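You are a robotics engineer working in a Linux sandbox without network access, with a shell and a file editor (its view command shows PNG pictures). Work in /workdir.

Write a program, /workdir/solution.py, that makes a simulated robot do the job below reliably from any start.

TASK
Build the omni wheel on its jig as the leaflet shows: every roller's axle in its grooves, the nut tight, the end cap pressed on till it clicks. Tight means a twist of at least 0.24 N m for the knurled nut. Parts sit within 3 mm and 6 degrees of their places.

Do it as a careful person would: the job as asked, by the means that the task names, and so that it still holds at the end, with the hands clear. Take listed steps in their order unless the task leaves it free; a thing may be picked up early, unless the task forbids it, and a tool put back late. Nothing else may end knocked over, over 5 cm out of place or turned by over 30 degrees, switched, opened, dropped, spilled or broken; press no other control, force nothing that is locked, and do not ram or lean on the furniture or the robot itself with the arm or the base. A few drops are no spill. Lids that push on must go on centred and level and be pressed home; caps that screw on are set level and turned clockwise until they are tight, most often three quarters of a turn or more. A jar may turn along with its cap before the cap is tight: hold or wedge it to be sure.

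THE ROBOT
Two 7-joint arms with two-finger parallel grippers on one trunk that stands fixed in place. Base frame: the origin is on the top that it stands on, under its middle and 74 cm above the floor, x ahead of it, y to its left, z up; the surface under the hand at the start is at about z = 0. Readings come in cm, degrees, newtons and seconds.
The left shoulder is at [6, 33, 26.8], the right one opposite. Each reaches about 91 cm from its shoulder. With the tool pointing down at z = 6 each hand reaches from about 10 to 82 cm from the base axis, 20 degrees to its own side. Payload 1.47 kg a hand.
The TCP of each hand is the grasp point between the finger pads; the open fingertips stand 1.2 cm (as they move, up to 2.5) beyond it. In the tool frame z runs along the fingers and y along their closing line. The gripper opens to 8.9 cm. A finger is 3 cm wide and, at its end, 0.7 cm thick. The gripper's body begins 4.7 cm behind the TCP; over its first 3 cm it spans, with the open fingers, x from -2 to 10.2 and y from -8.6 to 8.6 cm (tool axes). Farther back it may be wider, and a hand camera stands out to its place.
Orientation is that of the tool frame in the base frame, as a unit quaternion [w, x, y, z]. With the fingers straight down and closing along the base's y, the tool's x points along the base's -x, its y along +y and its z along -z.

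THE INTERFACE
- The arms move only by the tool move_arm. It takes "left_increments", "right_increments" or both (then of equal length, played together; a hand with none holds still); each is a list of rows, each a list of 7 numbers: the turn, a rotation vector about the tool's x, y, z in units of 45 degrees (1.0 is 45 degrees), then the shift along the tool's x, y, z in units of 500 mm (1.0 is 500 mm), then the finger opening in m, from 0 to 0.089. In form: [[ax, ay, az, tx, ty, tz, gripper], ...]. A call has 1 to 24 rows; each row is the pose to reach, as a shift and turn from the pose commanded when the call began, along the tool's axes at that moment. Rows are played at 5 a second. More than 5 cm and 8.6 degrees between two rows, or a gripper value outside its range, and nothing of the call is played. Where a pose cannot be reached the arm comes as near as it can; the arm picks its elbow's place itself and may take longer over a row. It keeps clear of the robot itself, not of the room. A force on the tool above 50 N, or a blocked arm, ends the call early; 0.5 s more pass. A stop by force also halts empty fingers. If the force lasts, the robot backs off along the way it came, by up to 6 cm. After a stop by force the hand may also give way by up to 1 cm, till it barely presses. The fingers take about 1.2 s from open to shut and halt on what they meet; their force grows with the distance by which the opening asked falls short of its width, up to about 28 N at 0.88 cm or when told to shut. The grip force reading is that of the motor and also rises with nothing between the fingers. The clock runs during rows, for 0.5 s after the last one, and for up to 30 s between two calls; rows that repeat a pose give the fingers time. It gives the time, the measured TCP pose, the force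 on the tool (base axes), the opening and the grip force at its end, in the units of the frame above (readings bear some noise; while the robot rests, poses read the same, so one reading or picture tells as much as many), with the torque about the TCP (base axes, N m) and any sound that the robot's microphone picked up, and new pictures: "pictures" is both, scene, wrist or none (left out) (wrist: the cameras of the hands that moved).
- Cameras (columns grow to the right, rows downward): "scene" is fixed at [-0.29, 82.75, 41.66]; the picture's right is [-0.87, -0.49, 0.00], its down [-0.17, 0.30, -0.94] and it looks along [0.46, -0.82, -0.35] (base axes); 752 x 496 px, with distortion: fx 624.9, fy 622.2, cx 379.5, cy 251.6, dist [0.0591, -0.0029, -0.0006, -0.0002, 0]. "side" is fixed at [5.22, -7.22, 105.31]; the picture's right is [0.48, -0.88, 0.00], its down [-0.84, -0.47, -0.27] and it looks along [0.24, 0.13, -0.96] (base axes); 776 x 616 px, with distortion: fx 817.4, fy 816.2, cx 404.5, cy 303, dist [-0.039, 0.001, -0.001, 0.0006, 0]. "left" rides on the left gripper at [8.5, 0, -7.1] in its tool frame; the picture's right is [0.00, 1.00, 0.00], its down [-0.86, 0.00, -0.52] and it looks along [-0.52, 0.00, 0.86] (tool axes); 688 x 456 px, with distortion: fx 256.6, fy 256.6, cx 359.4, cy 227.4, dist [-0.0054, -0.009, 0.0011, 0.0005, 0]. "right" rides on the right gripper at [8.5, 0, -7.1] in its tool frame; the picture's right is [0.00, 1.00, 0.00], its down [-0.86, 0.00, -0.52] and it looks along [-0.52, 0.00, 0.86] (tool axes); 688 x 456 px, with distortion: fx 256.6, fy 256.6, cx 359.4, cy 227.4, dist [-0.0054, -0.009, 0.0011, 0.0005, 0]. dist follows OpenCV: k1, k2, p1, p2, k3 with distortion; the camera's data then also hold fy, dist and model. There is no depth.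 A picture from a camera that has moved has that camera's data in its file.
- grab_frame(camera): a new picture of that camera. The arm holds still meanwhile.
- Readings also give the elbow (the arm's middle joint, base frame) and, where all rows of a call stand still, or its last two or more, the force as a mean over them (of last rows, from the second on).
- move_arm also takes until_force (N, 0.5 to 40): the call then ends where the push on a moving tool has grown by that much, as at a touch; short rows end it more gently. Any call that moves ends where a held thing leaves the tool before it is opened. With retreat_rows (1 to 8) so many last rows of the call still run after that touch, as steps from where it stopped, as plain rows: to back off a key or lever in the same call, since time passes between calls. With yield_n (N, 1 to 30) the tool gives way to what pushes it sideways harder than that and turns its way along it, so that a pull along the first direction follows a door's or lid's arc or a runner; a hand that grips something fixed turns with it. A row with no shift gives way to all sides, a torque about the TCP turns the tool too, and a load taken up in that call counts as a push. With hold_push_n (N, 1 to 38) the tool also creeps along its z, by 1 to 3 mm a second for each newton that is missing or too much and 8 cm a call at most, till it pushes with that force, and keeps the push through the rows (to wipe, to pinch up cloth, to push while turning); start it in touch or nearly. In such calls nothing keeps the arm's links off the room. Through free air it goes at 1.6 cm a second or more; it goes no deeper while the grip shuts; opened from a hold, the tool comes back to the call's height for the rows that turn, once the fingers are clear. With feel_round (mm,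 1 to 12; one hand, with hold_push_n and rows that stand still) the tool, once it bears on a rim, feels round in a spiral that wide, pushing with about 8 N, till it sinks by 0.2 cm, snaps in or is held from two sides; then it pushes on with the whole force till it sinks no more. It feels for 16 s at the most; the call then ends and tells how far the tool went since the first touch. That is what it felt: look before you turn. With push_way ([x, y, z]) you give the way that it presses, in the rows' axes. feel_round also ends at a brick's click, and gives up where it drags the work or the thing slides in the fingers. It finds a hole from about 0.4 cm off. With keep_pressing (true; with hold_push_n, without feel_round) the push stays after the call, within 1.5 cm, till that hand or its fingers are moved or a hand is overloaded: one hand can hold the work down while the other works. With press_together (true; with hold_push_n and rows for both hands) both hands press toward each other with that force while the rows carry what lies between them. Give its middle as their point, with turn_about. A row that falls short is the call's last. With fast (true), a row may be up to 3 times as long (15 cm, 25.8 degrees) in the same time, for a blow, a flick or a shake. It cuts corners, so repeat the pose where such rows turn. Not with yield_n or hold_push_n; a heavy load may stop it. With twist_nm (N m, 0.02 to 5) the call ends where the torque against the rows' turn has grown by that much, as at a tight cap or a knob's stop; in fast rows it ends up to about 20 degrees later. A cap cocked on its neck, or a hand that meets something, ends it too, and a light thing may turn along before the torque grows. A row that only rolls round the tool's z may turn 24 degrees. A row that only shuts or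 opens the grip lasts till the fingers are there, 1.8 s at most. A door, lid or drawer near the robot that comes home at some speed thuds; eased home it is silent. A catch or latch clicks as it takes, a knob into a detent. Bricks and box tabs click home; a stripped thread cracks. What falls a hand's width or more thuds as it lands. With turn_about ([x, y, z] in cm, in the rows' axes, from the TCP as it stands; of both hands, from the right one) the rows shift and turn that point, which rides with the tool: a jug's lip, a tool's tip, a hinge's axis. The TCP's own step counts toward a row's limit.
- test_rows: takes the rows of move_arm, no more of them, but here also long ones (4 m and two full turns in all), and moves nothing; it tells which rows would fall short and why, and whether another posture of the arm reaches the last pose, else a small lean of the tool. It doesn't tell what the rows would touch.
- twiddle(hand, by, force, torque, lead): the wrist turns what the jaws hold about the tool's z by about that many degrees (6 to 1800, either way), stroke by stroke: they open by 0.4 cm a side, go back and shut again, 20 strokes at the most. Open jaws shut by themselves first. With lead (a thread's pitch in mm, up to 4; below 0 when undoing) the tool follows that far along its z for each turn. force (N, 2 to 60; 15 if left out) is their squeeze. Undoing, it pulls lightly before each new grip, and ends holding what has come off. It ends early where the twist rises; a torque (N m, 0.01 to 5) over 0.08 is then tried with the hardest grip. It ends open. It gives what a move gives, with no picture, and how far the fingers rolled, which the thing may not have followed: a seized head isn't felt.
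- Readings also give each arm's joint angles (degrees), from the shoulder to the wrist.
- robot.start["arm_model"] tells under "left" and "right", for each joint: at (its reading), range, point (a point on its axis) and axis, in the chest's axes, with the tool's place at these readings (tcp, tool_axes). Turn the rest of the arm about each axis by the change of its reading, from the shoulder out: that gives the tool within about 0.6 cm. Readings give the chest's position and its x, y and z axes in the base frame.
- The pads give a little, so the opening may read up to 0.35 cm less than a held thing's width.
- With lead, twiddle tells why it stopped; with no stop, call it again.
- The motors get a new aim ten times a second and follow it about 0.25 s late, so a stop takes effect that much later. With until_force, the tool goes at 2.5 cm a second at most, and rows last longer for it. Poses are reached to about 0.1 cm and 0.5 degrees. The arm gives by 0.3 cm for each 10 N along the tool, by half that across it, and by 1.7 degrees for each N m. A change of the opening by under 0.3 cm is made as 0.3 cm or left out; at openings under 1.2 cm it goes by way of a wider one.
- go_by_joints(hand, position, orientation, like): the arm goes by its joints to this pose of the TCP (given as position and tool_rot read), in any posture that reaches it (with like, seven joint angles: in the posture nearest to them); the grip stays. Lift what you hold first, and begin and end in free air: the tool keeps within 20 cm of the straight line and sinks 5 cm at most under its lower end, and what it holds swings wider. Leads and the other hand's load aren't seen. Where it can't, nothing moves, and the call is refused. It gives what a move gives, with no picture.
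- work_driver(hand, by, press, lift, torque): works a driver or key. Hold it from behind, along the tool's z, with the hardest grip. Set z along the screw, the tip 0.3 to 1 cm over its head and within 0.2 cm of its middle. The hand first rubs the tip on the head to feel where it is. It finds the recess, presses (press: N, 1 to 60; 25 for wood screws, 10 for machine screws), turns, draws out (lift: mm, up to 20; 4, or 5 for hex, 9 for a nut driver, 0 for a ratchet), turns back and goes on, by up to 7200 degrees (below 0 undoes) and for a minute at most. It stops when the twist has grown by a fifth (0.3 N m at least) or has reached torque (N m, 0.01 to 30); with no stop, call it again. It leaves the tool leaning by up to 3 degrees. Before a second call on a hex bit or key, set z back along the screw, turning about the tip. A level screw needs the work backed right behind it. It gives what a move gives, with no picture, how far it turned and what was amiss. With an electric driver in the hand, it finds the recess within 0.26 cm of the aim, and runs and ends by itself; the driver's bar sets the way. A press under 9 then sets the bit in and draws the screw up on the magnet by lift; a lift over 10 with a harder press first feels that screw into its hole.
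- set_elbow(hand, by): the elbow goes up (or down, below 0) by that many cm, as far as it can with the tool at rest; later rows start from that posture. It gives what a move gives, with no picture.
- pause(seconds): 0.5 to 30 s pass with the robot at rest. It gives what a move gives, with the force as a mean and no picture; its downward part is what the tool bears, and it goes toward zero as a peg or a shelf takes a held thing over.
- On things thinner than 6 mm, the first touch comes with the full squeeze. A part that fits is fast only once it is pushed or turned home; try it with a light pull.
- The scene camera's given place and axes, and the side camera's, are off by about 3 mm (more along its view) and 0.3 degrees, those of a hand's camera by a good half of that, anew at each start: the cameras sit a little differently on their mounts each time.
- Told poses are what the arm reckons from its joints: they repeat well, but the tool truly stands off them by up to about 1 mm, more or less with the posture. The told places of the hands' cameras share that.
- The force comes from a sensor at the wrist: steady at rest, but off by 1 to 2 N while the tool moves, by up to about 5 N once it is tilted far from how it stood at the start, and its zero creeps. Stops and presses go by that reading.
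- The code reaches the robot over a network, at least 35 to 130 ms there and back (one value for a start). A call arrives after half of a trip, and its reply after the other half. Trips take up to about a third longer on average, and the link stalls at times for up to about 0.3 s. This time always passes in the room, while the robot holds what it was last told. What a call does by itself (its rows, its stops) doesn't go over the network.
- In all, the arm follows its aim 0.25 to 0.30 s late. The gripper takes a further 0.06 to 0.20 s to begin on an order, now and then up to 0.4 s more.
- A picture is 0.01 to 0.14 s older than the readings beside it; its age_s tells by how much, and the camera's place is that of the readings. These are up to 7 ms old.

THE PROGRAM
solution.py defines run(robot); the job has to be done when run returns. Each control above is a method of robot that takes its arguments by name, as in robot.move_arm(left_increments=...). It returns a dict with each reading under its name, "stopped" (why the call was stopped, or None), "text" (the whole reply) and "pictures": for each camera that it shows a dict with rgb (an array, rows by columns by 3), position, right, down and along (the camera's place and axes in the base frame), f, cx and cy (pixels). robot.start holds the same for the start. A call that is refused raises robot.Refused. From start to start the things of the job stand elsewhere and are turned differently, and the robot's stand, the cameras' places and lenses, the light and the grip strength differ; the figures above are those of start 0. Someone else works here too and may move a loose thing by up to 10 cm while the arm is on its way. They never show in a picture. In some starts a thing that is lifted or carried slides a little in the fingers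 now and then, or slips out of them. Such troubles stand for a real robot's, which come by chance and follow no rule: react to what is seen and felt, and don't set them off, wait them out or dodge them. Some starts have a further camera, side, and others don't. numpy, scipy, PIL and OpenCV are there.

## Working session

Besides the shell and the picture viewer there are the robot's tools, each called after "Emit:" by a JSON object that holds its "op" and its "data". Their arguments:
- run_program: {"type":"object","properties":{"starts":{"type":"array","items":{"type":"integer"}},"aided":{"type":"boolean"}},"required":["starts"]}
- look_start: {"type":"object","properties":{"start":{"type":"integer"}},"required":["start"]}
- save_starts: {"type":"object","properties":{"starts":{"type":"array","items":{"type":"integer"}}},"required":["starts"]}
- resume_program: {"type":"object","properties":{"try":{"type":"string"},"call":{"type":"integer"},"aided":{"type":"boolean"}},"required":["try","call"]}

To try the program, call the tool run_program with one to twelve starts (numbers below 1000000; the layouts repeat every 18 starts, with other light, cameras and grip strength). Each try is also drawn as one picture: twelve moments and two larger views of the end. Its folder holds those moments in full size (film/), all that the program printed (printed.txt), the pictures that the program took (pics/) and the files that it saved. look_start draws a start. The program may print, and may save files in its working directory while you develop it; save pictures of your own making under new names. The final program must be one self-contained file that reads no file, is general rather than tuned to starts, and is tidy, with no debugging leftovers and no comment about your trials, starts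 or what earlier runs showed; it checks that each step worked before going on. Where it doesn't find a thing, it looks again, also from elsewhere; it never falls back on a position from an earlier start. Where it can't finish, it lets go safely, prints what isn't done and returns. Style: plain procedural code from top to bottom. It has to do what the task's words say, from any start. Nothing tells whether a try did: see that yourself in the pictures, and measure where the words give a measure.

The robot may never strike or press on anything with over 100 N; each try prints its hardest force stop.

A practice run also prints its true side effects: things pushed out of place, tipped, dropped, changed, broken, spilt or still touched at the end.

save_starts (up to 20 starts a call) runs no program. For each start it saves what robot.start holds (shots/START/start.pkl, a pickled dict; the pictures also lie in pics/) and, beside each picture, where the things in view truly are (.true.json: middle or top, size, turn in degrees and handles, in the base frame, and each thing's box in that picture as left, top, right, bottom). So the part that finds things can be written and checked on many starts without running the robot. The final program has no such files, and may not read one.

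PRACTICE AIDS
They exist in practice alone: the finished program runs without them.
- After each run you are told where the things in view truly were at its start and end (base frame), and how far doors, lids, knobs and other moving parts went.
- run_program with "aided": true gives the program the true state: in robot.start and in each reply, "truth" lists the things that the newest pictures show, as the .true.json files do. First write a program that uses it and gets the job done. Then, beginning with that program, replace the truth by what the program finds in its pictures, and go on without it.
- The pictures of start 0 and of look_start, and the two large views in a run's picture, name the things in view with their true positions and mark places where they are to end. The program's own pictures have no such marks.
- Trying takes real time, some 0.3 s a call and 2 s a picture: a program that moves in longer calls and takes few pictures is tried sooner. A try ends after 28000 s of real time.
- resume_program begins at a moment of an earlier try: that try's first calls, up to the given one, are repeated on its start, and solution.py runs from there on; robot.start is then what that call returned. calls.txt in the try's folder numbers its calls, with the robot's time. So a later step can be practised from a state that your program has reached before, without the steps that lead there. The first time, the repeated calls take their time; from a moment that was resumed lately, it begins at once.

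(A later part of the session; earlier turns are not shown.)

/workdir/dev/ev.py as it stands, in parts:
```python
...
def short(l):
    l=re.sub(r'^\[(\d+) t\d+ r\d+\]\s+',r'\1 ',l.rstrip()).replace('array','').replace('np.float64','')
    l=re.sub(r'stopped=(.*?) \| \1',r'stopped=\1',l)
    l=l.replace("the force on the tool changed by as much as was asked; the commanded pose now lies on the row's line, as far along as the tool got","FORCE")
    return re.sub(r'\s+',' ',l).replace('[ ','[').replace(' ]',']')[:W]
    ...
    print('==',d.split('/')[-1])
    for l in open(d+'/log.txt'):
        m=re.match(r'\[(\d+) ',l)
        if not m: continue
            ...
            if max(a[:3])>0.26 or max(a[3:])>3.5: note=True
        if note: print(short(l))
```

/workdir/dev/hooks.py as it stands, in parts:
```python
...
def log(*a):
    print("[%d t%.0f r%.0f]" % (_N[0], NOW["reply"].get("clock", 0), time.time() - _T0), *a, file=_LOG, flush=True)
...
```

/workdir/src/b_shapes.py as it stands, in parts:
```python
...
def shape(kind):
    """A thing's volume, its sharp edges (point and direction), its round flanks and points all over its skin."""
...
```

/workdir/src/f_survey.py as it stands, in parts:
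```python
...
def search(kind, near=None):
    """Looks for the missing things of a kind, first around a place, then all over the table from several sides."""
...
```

```bash
cd /workdir && python3 - <<'EOF'
s=open('dev/ev.py').read()
s=s.replace("    for l in open(d+'/log.txt'):","    seen={}\n    for l in open(d+'/log.txt'):")
s=s.replace("        if note: print(short(l))","""        if note:
            key=re.sub(r'[-\\d. ]+','',short(l))[:22]
            seen[key]=seen.get(key,0)+1
            if seen[key]<=(1 if re.search('REFUSED|park|travel',l) else 3): print(short(l))
    print('   repeats:',{k:v for k,v in seen.items() if v>3 or (v>1 and re.search('REFUSED|park|travel',k))})""")
open('dev/ev.py','w').write(s)
EOF
cat > dev/cat.py <<'EOF'
import sys,glob,cv2,numpy as np
# cat.py size cols files... -> pics/a.png
size,cols=int(sys.argv[1]),int(sys.argv[2])
fs=[f for p in sys.argv[3:] for f in sorted(glob.glob('/workdir/runs/'+p))]
ims=[cv2.imread(f) for f in fs]
ims=[cv2.resize(i,(size,int(size*ims[0].shape[0]/ims[0].shape[1])),interpolation=cv2.INTER_AREA) for i in ims]
while len(ims)%cols: ims.append(ims[0]*0)
cv2.imwrite('/workdir/pics/a.png',np.vstack([np.hstack(ims[k:k+cols]) for k in range(0,len(ims),cols)]))
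print([f.split('/')[-1] for f in fs])
EOF
ls runs/011_start0 | grep -E "d(49|50|51)" | tr '\n' ' '; python3 dev/cat.py 430 3 '011_start0/d49*_pick0.jpg' '011_start0/d50*.jpg' '011_start13/d474_pick0.jpg' '011_start13/d545*.jpg' '011_start13/d558_pick0.jpg'; python3 dev/ev.py 011_start0 490 510
```

```text
d493_pick.pkl d493_pick0.jpg d504_insert.pkl d504_insert0.jpg d508_aside.pkl d508_aside0.jpg d517_pick.pkl d517_pick0.jpg ['d493_pick0.jpg', 'd504_insert0.jpg', 'd508_aside0.jpg', 'd474_pick0.jpg', 'd545_insert0.jpg', 'd558_pick0.jpg']
== 011_start0
493 pick (43.66 19.74 1.00 y-0.0 t0.0) -> (43.61 19.73 1.00 y-0.0 t0.0) merit 0.83 | true-est [-0.01 -0.03 -0.] dyaw -17.0 tilt 0
499 gripped F [-0.3, 0.0, 0.1] M [-0.01, -0.04, 0.0] w 3.69 24.4 [-0.03 -0.04 -0. -0.3 -0.17 0.02]
501 turn in seat left washer 0 cost 12 gap 0.17
504 grip [-0.58 -0.14 -0.08 -0.05 -26.51 -0.13] merit 0.23 78 | true-est [0.57 -0.01 -0.1] dyaw -13.7 tilt 0
504 wheel [-0.01 0.01 0.03 0. 0. 0.01] [0.38, 0.27, 0.01, 0.12, 0.65]
505 spot [26. -9. 0.] cost 1
508 grip [-0.6 0.02 0.4 -0.05 -30.18 -0.14] merit 0.42 78 | true-est [0.49 0.17 0.43] dyaw -12.9 tilt 0
510 set down [-0.02 0.01 0.39 -0.07 0.13 0.] F [-0.2, -0.1, 0.6] M [0.0, 0.02, 0.02] w 3.69
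   repeats: {}
```

View /workdir/pics/a.png

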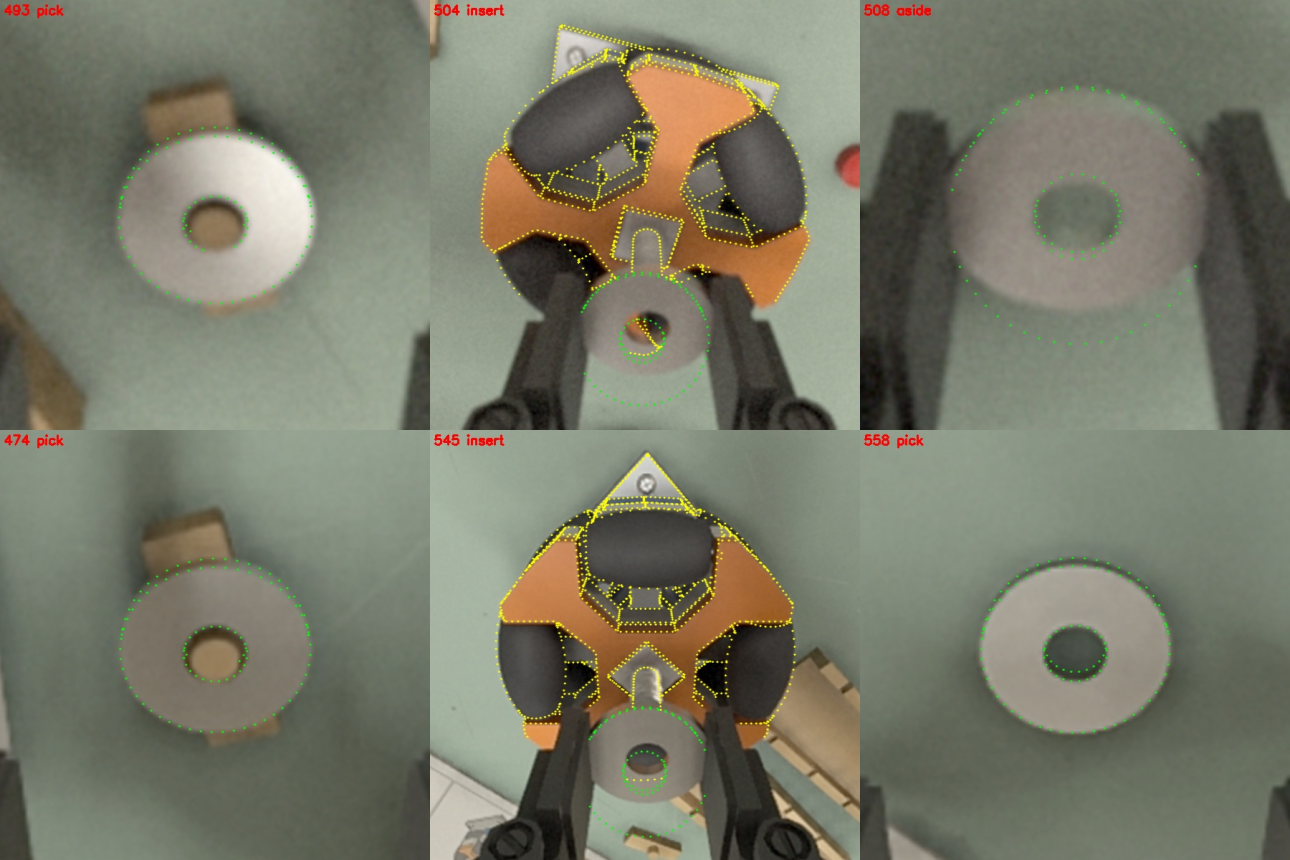

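```bash
cd /workdir && ls && wc -l src/*.py dev/*.py && cat src/a_base.py src/b_shapes.py src/c_arms.py
```

```text
__pycache__
dev
pics
runs
shots
solution.py
src
start0
    74 src/a_base.py
   161 src/b_shapes.py
   242 src/c_arms.py
    91 src/d_camera.py
   179 src/e_fit.py
   112 src/f_survey.py
   263 src/g_pick.py
   158 src/h_place.py
     8 src/i_finish.py
    78 src/z_run.py
    83 dev/base.py
    37 dev/c1.py
    13 dev/c2.py
    21 dev/c3.py
     9 dev/cat.py
    14 dev/e1.py
    28 dev/e2.py
    26 dev/e3.py
    11 dev/e4.py
    30 dev/ev.py
     8 dev/g1.py
    69 dev/hooks.py
    33 dev/k1.py
    13 dev/k2.py
    27 dev/k3.py
    10 dev/k4.py
   135 dev/kin.py
    39 dev/lib.py
     9 dev/m1.py
     7 dev/m2.py
    13 dev/m3.py
    10 dev/m4.py
    17 dev/m5.py
   168 dev/meas.py
    21 dev/rect.py
    14 dev/sheet.py
     4 dev/show.py
     6 dev/t1.py
    10 dev/t2.py
    10 dev/t3.py
    11 dev/t4.py
    15 dev/t5.py
     6 dev/t6.py
    24 dev/t7.py
    21 dev/t8.py
     9 dev/t9.py
  2347 total
"""Builds the omni wheel on its jig. Lengths are in cm, angles in degrees, poses are 4 x 4 matrices."""
import functools
import itertools
import math

import cv2
import numpy as np
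from numpy.linalg import inv, norm
from scipy.spatial import cKDTree
from scipy.spatial.transform import Rotation

HANDS = ("left", "right")
DOWN = np.diag([-1.0, 1.0, -1.0, 1.0])  # fingers down, camera looking along x
NOW = {}     # the robot, its newest readings, and for each hand its opening and what it holds
ARM = {}     # kinematics of each arm
MOUNT = {}   # pose of each hand's camera in its tool frame
ROOM = {}    # the wall on the right and the leaflet
THINGS = []  # what has been found: kind, pose, and whether it is built in


# ---------------------------------------------------------------- poses

def pose(place=(0, 0, 0), yaw=0, pitch=0, roll=0):
    T = np.eye(4)
    T[:3, :3] = Rotation.from_euler("ZYX", [yaw, pitch, roll], degrees=True).as_matrix()
    T[:3, 3] = place
    return T


def put(T, points):
    return np.asarray(points) @ T[:3, :3].T + T[:3, 3]


def nudged(T, step, axes=np.eye(3)):
    """T shifted by step[:3] and turned about its own origin by step[3:], both along the given axes."""
    step = np.r_[step, np.zeros(6 - len(step))]
    out = T.copy()
    out[:3, 3] += axes @ step[:3]
    out[:3, :3] = Rotation.from_rotvec(axes @ step[3:], degrees=True).as_matrix() @ T[:3, :3]
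    return out


def raised(T, height):
    return nudged(T, [0, 0, height])


def step_between(A, B, axes=np.eye(3)):
    """The step that nudges A into B."""
    turn = Rotation.from_matrix(B[:3, :3] @ A[:3, :3].T).as_rotvec(degrees=True)
    return np.r_[axes.T @ (B[:3, 3] - A[:3, 3]), axes.T @ turn]


def yaw_of(T):
    return math.degrees(math.atan2(T[1, 0], T[0, 0]))


def tool(hand):
    T = pose(NOW["reply"][hand + "_position"] + NOW[hand]["offset"])
    T[:3, :3] = Rotation.from_quat(np.roll(NOW["reply"][hand + "_tool_rot"], -1)).as_matrix()
    return T


def joints(hand):
    return np.array(NOW["reply"][hand + "_joint angles"], float)


def width(hand):
    return NOW["reply"][hand + "_width"]


def other(hand):
    return HANDS[hand == "left"]


# ---------------------------------------------------------------- shapes of the parts and the gripper

CELL = 0.025
SEAT = 4.84  # from the wheel's axis to a roller's axle


def circle(radius, count=48):
    angle = np.arange(count) * 2 * np.pi / count
    return np.c_[np.cos(angle), np.sin(angle)] * np.reshape(radius, (-1, 1))


def oblong(x, y, offset=(0, 0)):
    return np.array([[x, y], [-x, y], [-x, -y], [x, -y]]) + offset


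def star(yaw, grooves=False):
    """Outline of a spider's layer with a notch for a roller toward yaw."""
    groove = [(4.6, 2.42), (4.6, 3.06), (5.07, 3.06), (5.07, 2.42)] * grooves
    half = np.array([(1.99, 1.1), (3.39, 2.42), *groove, (5.38, 2.42), (5.38, 3.09)])
    arm = np.vstack([half, [(4.3, 4.3)], half[::-1, ::-1]])
    return np.vstack([arm @ pose(yaw=yaw + 90 * k)[:2, :2].T for k in range(4)])


def spider(low, high, yaw, grooves=False):
    hole, floor = oblong(1.14, 1.14), high - 0.39 * grooves
    return [(star(yaw), low, floor, hole)] + [(star(yaw, True), floor, high, hole)] * grooves


def barrel(z):
    return 1.39 - 0.48 * (z / 2.33) ** 2


# Each thing as flat slabs (outline, bottom, top, hole) and turned pieces (radius against height, bore).
SLABS = {
    "jig": [(oblong(5.37, 5.37), 0, 0.81, None), (oblong(0.44, 0.44), 2.75, 4.15, None)],
    "hub": [(oblong(1.085, 1.085), 0.58, 5.89, None)],
    "inner spider": spider(0, 1.65, 0, True),
    "middle spider": spider(0, 1.27, 0) + spider(1.27, 2.92, 45, True),
    "outer spider": spider(0, 0.88, 45),
    "nut": [(circle([1.79, 1.59] * 12, 24), 0, 1.38, circle(0.64, 24))],
    "rest": [(oblong(2.5, 0.8), 0, 1.0, None)],
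    "tray": [(oblong(9.2, 3.2), 0, 0.3, None)] + [(oblong(9.2, 0.4, (0, y)), 0.3, 2.2, None) for y in (-2.8, 2.8)],
}
TURNED = {
    "jig": [([(2.2, 0.81), (2.2, 2.75)], 0)],
    "hub": [([(2.3, 0), (2.3, 0.58)], 0), ([(0.5, 5.89), (0.5, 9.06)], 0)],
    "washer": [([(1.9, 0), (1.9, 0.4)], 0.64)],
    "rest": [([(0.5, 1.0), (0.5, 1.7)], 0)],
    "wheel": [([(6.3, 3.3), (6.3, 9.2)], 0), ([(1.8, 9.2), (1.8, 12.2)], 0)],
    "cap": [([(1.1, 0), (1.1, 1.16)], 0), ([(1.1, 1.16), (0.7, 1.6)], 0)],
    "roller": [([(barrel(z), z) for z in np.linspace(-2.33, 2.33, 15)], 0),
               ([(0.15, -3.0), (0.15, -2.33)], 0), ([(0.15, 2.33), (0.15, 3.0)], 0)],
}


def line_points(a, b):
    count = max(1, int(norm(b - a) / 0.2))
    points = a + ((np.arange(count) + 0.5) / count)[:, None] * (b - a)
    return np.c_[points, np.tile((b - a) / norm(b - a), (count, 1))]


def solid_at(model, points):
    cell = np.clip((points - model["low"]) / CELL + 0.5, 0, model["last"]).astype(np.intp)
    return (model["plan"][cell[..., 1], cell[..., 0]] & model["levels"][cell[..., 2]]) > 0


@functools.cache
def shape(kind):
    """A thing's volume, its sharp edges (point and direction), its round flanks and points all over its skin."""
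    slabs, edges, flanks = list(SLABS.get(kind, [])), [], []
    rims = [(loop, z) for outline, low, high, hole in slabs for loop in (outline, hole) for z in (low, high)]
    for outline, low, high, hole in slabs:
        for corner in [*outline, *(hole if hole is not None and len(hole) == 4 else [])]:
            edges.append(line_points(np.r_[corner, low], np.r_[corner, high]))
    for profile, bore in TURNED.get(kind, []):
        hole = circle(bore, 24) if bore else None
        rims += [(loop, z) for r, z in (profile[0], profile[-1]) for loop in (circle(r, int(10 + 22 * r)), hole)]
        for (r0, z0), (r1, z1) in itertools.pairwise(profile):
            slabs.append((circle(min(r0, r1)), z0, z1, hole))
            flanks += [(r, z, (r1 - r0) / (z1 - z0)) for r, z, *_ in line_points(np.array([r0, z0]), np.array([r1, z1]))]
    corners = np.array([(*p, z) for outline, low, high, _ in slabs for p in outline for z in (low, high)])
    model = {"low": corners.min(0) - 0.1, "high": corners.max(0) + 0.1, "flanks": np.reshape(flanks, (-1, 3)),
             "frame": pose(pitch=90 * (kind == "roller"))}
    size = np.ceil((model["high"] - model["low"]) / CELL).astype(int)
    model.update(last=size - 1, plan=np.zeros(size[1::-1], np.uint32), levels=np.zeros(size[2], np.uint32))
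    heights = model["low"][2] + CELL * np.arange(size[2])
    for bit, (outline, low, high, hole) in enumerate(slabs):
        loops = [np.round((loop - model["low"][:2]) / CELL).astype(np.int32) for loop in (outline, hole) if loop is not None]
        mask = cv2.erode(cv2.fillPoly(np.zeros(size[1::-1], np.uint8), loops, 1), np.ones((3, 3)))
        model["plan"] |= mask.astype(np.uint32) << bit
        model["levels"] |= ((heights > low - 0.001) & (heights < high + 0.001)).astype(np.uint32) << bit
    level = np.vstack([line_points(np.r_[a, z], np.r_[b, z]) for loop, z in rims if loop is not None
                       for a, b in zip(loop, np.roll(loop, -1, 0))])
    across = np.cross(level[:, 3:], [0, 0, 0.09])
    around = sum(solid_at(model, level[:, :3] + s * across + [0, 0, up]) for s in (-1, 1) for up in (-0.09, 0.09))
    model["edges"] = np.vstack(edges + [level[(around % 2 == 1) | (kind in ("roller", "cap"))]])
    grid = np.stack(np.meshgrid(*[np.arange(a + 0.16, b, 0.22) for a, b in zip(model["low"], model["high"])]), -1)
    grid = grid[solid_at(model, grid)]
    buried = np.all([solid_at(model, grid + d) for d in 0.23 * np.r_[np.eye(3), -np.eye(3)]], 0)
    model["skin"] = np.unique(np.vstack([grid[~buried], model["edges"][:, :3]]).round(2), axis=0)
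    return model


def skin(thing):
    model = shape(thing["kind"])
    return put(thing["pose"] @ model["frame"], model["skin"])


def outline(kind, T, eye):
    """Points and directions of the edges that the thing may show to this eye."""
    model = shape(kind)
    T = T @ model["frame"]
    eye, (r, z, slope), edges = put(inv(T), eye), model["flanks"].T, [model["edges"]]
    spread = (r + slope * (eye[2] - z)) / max(1e-6, norm(eye[:2]))
    for side in (1, -1):
        angle = math.atan2(eye[1], eye[0]) + side * np.arccos(np.clip(spread, -1, 1))
        points = np.c_[r * np.cos(angle), r * np.sin(angle), z]
        along = np.cross(np.c_[np.cos(angle), np.sin(angle), -slope], points - eye)
        edges.append(np.c_[points, along / norm(along, axis=1)[:, None]][abs(spread) < 1])
    edges = np.vstack(edges)
    return put(T, edges[:, :3]), edges[:, 3:] @ T[:3, :3].T


def crossing(points, eye, low, high):
    """Where the sight lines from points (0) to the eye (1) enter and leave a box."""
    ray = eye - points + 1e-9
    a, b = (low - points) / ray, (high - points) / ray
    return np.maximum(np.minimum(a, b).max(-1), 0), np.minimum(np.maximum(a, b).min(-1), 1)


def hides(kind, T, points, eye):
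    model = shape(kind)
    back = inv(T @ model["frame"])
    points, eye = put(back, points), put(back, eye)
    enter, leave = crossing(points, eye, model["low"], model["high"])
    enter = np.maximum(enter, 0.06 / norm(eye - points, axis=1))
    hidden = leave > enter
    share = enter[hidden, None] + (leave - enter)[hidden, None] * np.linspace(0, 1, 40) ** 1.5
    hidden[hidden] = solid_at(model, points[hidden, None] + share[..., None] * (eye - points[hidden, None])).any(1)
    return hidden


def fingertip(opening):
    """How far the fingertips stand beyond the TCP; they swing on links."""
    return math.sqrt(5.7 ** 2 - (opening / 2 - 0.75) ** 2) - 3.17


def gripper_boxes(opening):
    """The gripper as boxes in the tool frame: their low corners and their high corners."""
    y, z = opening / 2, fingertip(opening)
    knuckle = 5.2 + 0.4 * opening
    half = [(-1.5, y, z - 1.4, 1.5, y + 0.72, z), (-1.5, y, z - 4.6, 1.5, y + 1.3, z - 1.4),
            (-2, 0, -7.5, 2, knuckle, -4.3), (-2.8, 0, -18, 2.8, 5.2, -6.5)]
    for k in range(4):
        out, depth = np.interp([k, k + 1], [0, 4], [y + 1.3, knuckle]), np.interp(k, [0, 4], [z - 3.7, -4.3])
        half.append((-1.7, out[0] - 1.5, -4.3, 1.7, out[1], depth))
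    boxes = np.array(half + [(a, -e, c, d, -b, f) for a, b, c, d, e, f in half]
                     + [(6.8, -1.6, -10, 10.3, 1.6, -5.5), (2, -1, -14, 7, 1, -8.5), (-5, -2, -18, -2, 2, -7)])
    return boxes[:, :3], boxes[:, 3:]


# ---------------------------------------------------------------- arms

# Balls that enclose the right arm (the left is its mirror): link, place from the shoulder at zero angles, radius.
LINK_BALLS = np.array([
    [1, 0, 7, 0, 5.2], [1, 0, 7, 8, 5.2], [1, 0, 3.5, 13, 5], [1, 0, 0, 18, 5], [2, 2, 0, 24, 5],
    [2, 5.25, 0, 29.3, 5.2], [3, 5.25, -8, 29.3, 5.5], [3, 1.5, -7.5, 35, 5.2], [3, -2.5, -4, 41, 4.8],
    [3, -2.5, 0, 46, 4.5], [4, -2.5, -1, 52, 4.3], [4, -2.5, -5, 58, 4], [4, -2.5, -6, 63.5, 4.3],
    [5, -2.5, 0, 63.5, 4.3], [5, -10.1, 0, 62, 4.5], [5, -10.1, 0, 68, 4.3]])
TOOL_BALLS = np.array([[0, 0, -14, 4.3], [0, 0, -8.5, 4], [8.7, 0, -8, 2.3], [5.5, 0, -10.5, 1.5],
                       [-3.5, 0, -10, 2.3], [0, 4.5, -6, 2.2], [0, -4.5, -6, 2.2], [0, 0, 0, 2.5]])
RADII = np.r_[LINK_BALLS[:, 4], TOOL_BALLS[:, 3]]
HIGH = 20  # height of the TCP at which a hand and its load pass over everything on the table


def load_arms(start):
    chest, axes = np.array(start["chest position"], float), np.array(start["chest axes"], float).T
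    for hand, told in start["arm_model"].items():
        axis = np.array(told["axis"]) @ axes.T
        ARM[hand] = {"at": np.array(told["at"]), "range": np.array(told["range"]).T,
                     "point": np.array(told["point"]) @ axes.T + chest, "axis": axis / norm(axis, axis=1)[:, None],
                     "tcp": axes @ told["tcp"] + chest, "tool": axes @ np.array(told["tool_axes"]).T}
        point, axis, tcp, R, _ = [part[0] for part in forward(hand, np.zeros((1, 7)))]
        ARM[hand].update(at=np.zeros(7), point=point, axis=axis, tcp=tcp, tool=R,
                         balls=point[0] + LINK_BALLS[:, 1:4] * [1, 1 if hand == "right" else -1, 1])


def forward(hand, q):
    """Joint points, joint axes, TCP, tool axes and link turns for the postures q (n x 7)."""
    arm, n = ARM[hand], len(q)
    R, shift = np.tile(np.eye(3), (n, 1, 1)), np.zeros((n, 3))
    points, axes, turns = np.empty((n, 7, 3)), np.empty((n, 7, 3)), np.empty((n, 7, 3, 3))
    angles = np.radians(q - arm["at"])[..., None, None]
    for i, (point, (x, y, z)) in enumerate(zip(arm["point"], arm["axis"])):
        points[:, i], axes[:, i] = R @ point + shift, R @ arm["axis"][i]
        K = np.array([[0, -z, y], [z, 0, -x], [-y, x, 0]])
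        R = turns[:, i] = R @ (np.eye(3) + np.sin(angles[:, i]) * K + (1 - np.cos(angles[:, i])) * (K @ K))
        shift = points[:, i] - R @ point
    return points, axes, R @ arm["tcp"] + shift, R @ arm["tool"], turns


def reach(hand, q, T, rounds):
    """Moves the postures q by the least joint motion to the tool pose T; also tells which got there."""
    for _ in range(rounds):
        points, axes, tcp, R, _ = forward(hand, q)
        miss = np.c_[(T[:3, 3] - tcp) / 30, Rotation.from_matrix(T[:3, :3] @ R.transpose(0, 2, 1)).as_rotvec()]
        J = np.concatenate([np.cross(axes, tcp[:, None] - points) / 30, axes], 2)
        dq = np.degrees(J @ np.linalg.solve(J.transpose(0, 2, 1) @ J + 1e-3 * np.eye(6), miss[..., None]))[..., 0]
        q = np.clip(q + dq * np.minimum(1, 25 / (abs(dq).max(1, keepdims=True) + 1e-9)), *ARM[hand]["range"])
    return q, norm(miss, axis=1) < 3e-3


def arm_balls(hand, q):
    points, _, tcp, R, turns = forward(hand, q)
    k = LINK_BALLS[:, 0].astype(int)
    links = points[:, k] + np.einsum("nkij,kj->nki", turns[:, k], ARM[hand]["balls"] - ARM[hand]["point"][k])
    return np.concatenate([links, tcp[:, None] + TOOL_BALLS[:, :3] @ R.transpose(0, 2, 1)], 1)


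def rod_distance(points, a, b):
    a, along = np.array(a, float), np.subtract(b, a)
    t = np.clip((points - a) @ along / (along @ along), 0, 1)
    return norm(points - a - t[..., None] * along, axis=-1)


def room_distance(points):
    """Distance of points from the walls, the leaflet and the robot's camera mast with its foot and plate."""
    x, y, z = np.moveaxis(put(inv(ROOM["leaflet"]), points), -1, 0)
    board = np.maximum.reduce([0.587 * z - 0.81 * x, abs(y) - 21, z - 26.5])
    foot = np.maximum(norm(points[..., :2] - [-0.6, 0], axis=-1) - 5.5, points[..., 2] - 8)
    plate = abs(points - [-3, 0, 9.7]) - [10, 2.5, 1.4]
    return np.minimum.reduce([board, 20.5 - x, points[..., 1] - ROOM["wall"], foot,
                              norm(np.maximum(plate, 0), axis=-1) + np.minimum(plate.max(-1), 0),
                              rod_distance(points, [-1, 0, 11], [-19, 0, 80]) - 2.3])


def arm_clearance(hand, q):
    """For each posture, the least gap between the arm and the room, the robot and the parts' height.
    Down among the parts the gripper is left to gripper_gap()."""
    balls, links = arm_balls(hand, q), len(LINK_BALLS)
    gap = room_distance(balls)
    gap[:, links:] += np.where(balls[:, -1:, 2] < HIGH - 3, 6, 1)
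    gap[:, :links] = np.minimum(gap[:, :links], balls[:, :links, 2] - 11)
    for side in HANDS:
        shoulder, k = ARM[side]["point"][0], 8 * (side == hand)
        gap[:, k:] = np.minimum(gap[:, k:], rod_distance(balls[:, k:], shoulder * [1, 1, 0], shoulder) - 5.2)
    gap[:, 12:] = np.minimum(gap[:, 12:], (norm(balls[:, 12:, None] - balls[:, None, :4], axis=-1) - RADII[:4]).min(2))
    return (gap - RADII).min(1)


def gap_between_arms(hand, q, q_other):
    apart = norm(arm_balls(hand, q)[:, :, None] - arm_balls(other(hand), q_other[None])[0], axis=-1)
    return (apart - RADII - RADII[:, None]).min((1, 2))


def posture_cost(hand, q):
    low, high = ARM[hand]["range"]
    slack, gap = np.minimum(q - low, high - q) - [0, 0, 0, 6, 0, 0, 0], arm_clearance(hand, q)
    return ((np.maximum(0, 15 - slack) ** 2).sum(1) / 10 + 3 * np.maximum(0, 5 - gap) ** 2
            + 1000 * ((gap < 0.5) | (slack.min(1) < 3)))


def postures(hand, poses):
    """Runs of postures in which the arm follows the poses, best first, with their costs."""
    aim = poses[0][:3, 3] - ARM[hand]["point"][0]
    bearing = math.degrees(math.atan2(aim[1], aim[0])) * (1 if hand == "right" else -1)
    seeds = [[bearing + swing, lift, -swing * k, 130, -0.3 * swing, 70, roll] for swing in range(-100, 101, 20)
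             for lift, k in ((-20, 1), (20, 1), (-50, 0.7)) for roll in (-100, 100)]
    first, ok = reach(hand, np.array([joints(hand)] + seeds), poses[0], 24)
    run = [first[ok]]
    if not ok.any():
        return [], np.zeros(0)
    cost = posture_cost(hand, run[0])
    for T in poses[1:]:
        q, ok = reach(hand, run[-1], T, 7)
        run, cost = run + [q], np.maximum(cost, posture_cost(hand, q) + 1000 * ~ok)
    cost += (abs(run[0][:, 2]) + abs(run[0][:, 4])) / 20 + abs(run[0] - joints(hand)).sum(1) / 60
    order = [i for i in np.argsort(cost) if cost[i] < 1000]
    return np.stack(run, 1)[order], cost[order]


def call(name, **arguments):
    NOW["reply"] = getattr(NOW["robot"], name)(**arguments)
    return NOW["reply"]


def move(hand, T, opening=None, step=3.0, rest=0, **options):
    """Moves the tool along a straight line to T, or holds it still for None. Tells why it stopped early, if so."""
    if opening is not None:
        NOW[hand]["opening"] = opening
    while True:
        here = tool(hand)
        way = np.zeros(6) if T is None else step_between(here, T, here[:3, :3])
        count = max(1, math.ceil(max(norm(way[:3]) / step, norm(way[3:]) / 7)))
        shares = np.minimum(1, np.arange(1, count + rest + 1) / count)[:24]
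        rows = [[*(way[3:] * s / 45), *(way[:3] * s / 50), NOW[hand]["opening"] / 100] for s in shares]
        reply = call("move_arm", **{hand + "_increments": np.array(rows).tolist()}, **options)
        if reply["stopped"] or count <= 24 or norm(step_between(here, tool(hand))) < 1:
            return reply["stopped"]


def settle(hand, T):
    """Takes out what a move has left of its way to T."""
    for _ in range(3):
        miss = step_between(tool(hand), T)
        if norm(miss[:3]) < 0.025 and norm(miss[3:]) < 0.25:
            break
        move(hand, T)


def grip(hand, opening):
    move(hand, None, opening, rest=2)


def lift(hand):
    here = tool(hand)
    if here[2, 3] < HIGH - 0.5:
        return move(hand, raised(here, HIGH - here[2, 3]))


def way_to(hand, run):
    """The postures from the present one to the end of a run, or None if the room or the parts are in the way."""
    way = joints(hand) + np.linspace(0, 1, 21)[:, None] * (run[0] - joints(hand))
    gap, heights = arm_clearance(hand, way), forward(hand, way)[2][:, 2]
    if gap.min() > min(1, gap[0] - 0.1, gap[-1] - 0.1) and heights.min() > min(HIGH, heights[0]) - 2.5:
        return np.vstack([way, run[1:]])
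    return None


def clear_of_other(hand, way, q_other):
    gap = gap_between_arms(hand, way, q_other)
    return gap.min() > min(2, gap[0] - 0.1) and gap[-1] > 1.5


def swing(hand, T, q):
    try:
        call("go_by_joints", hand=hand, position=(T[:3, 3] - NOW[hand]["offset"]).tolist(), like=q.tolist(),
             orientation=np.roll(Rotation.from_matrix(T[:3, :3]).as_quat(), 1).tolist())
    except NOW["robot"].Refused:
        return False
    return norm(step_between(tool(hand), T)[:3]) < 1


def rest_poses(hand):
    side = 1 if hand == "left" else -1
    return [pose([33, 35 * side, 33]) @ DOWN, pose([30, 33 * side, 66], 0, -40) @ DOWN]


def park(hand, passing=None):
    """Takes a hand out of the way; if postures of the other arm are given, out of their way too."""
    if passing is None and any(norm((tool(hand) - T)[:3, 3]) < 2 for T in rest_poses(hand)):
        return True
    lift(hand)
    for _ in range(2):
        for T in rest_poses(hand):
            for run in postures(hand, [T])[0]:
                if passing is None or clear_of_other(other(hand), passing, run[0]):
                    way = way_to(hand, run)
                    if way is not None and clear_of_other(hand, way, joints(other(hand))) and swing(hand, T, run[0]):
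                        return True
        log("park: no way", hand, passing is None, joints(hand))  # dbg
        if passing is not None:
            break
        move(hand, above_middle(hand))
    return False


def above(T):
    return raised(T, max(0, HIGH - T[2, 3]))


def above_middle(hand):
    """The tool as it is turned now, high over the middle of the table."""
    return nudged(tool(hand), [28, 0, 28] - tool(hand)[:3, 3])


def travel(hand, *poses):
    """Brings the tool over the table to above the first pose, ready to go on through all of them."""
    poses = [above(poses[0]), *poses]
    if not len(postures(hand, poses)[0]):
        return False
    park(other(hand))
    lift(hand)
    for detour in (None, rest_poses(hand)[0], pose([30, 0, 30]) @ DOWN):
        if detour is not None:
            log("travel: detour", hand, joints(hand))  # dbg
            if not go_over(hand, [detour]):
                continue
        if go_over(hand, poses):
            return True
    return False


def go_over(hand, poses):
    """Goes by the joints to the first pose, in a posture that suits the others too; the other arm makes room."""
    ways = [way for run in postures(hand, poses)[0][:25] for way in [way_to(hand, run)] if way is not None]
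    for way in ways:
        if clear_of_other(hand, way, joints(other(hand))) and swing(hand, poses[0], way[20]):
            return True
    log("go over: making room", hand, len(ways))  # dbg
    return any(park(other(hand), way) and swing(hand, poses[0], way[20]) for way in ways[:8])
```

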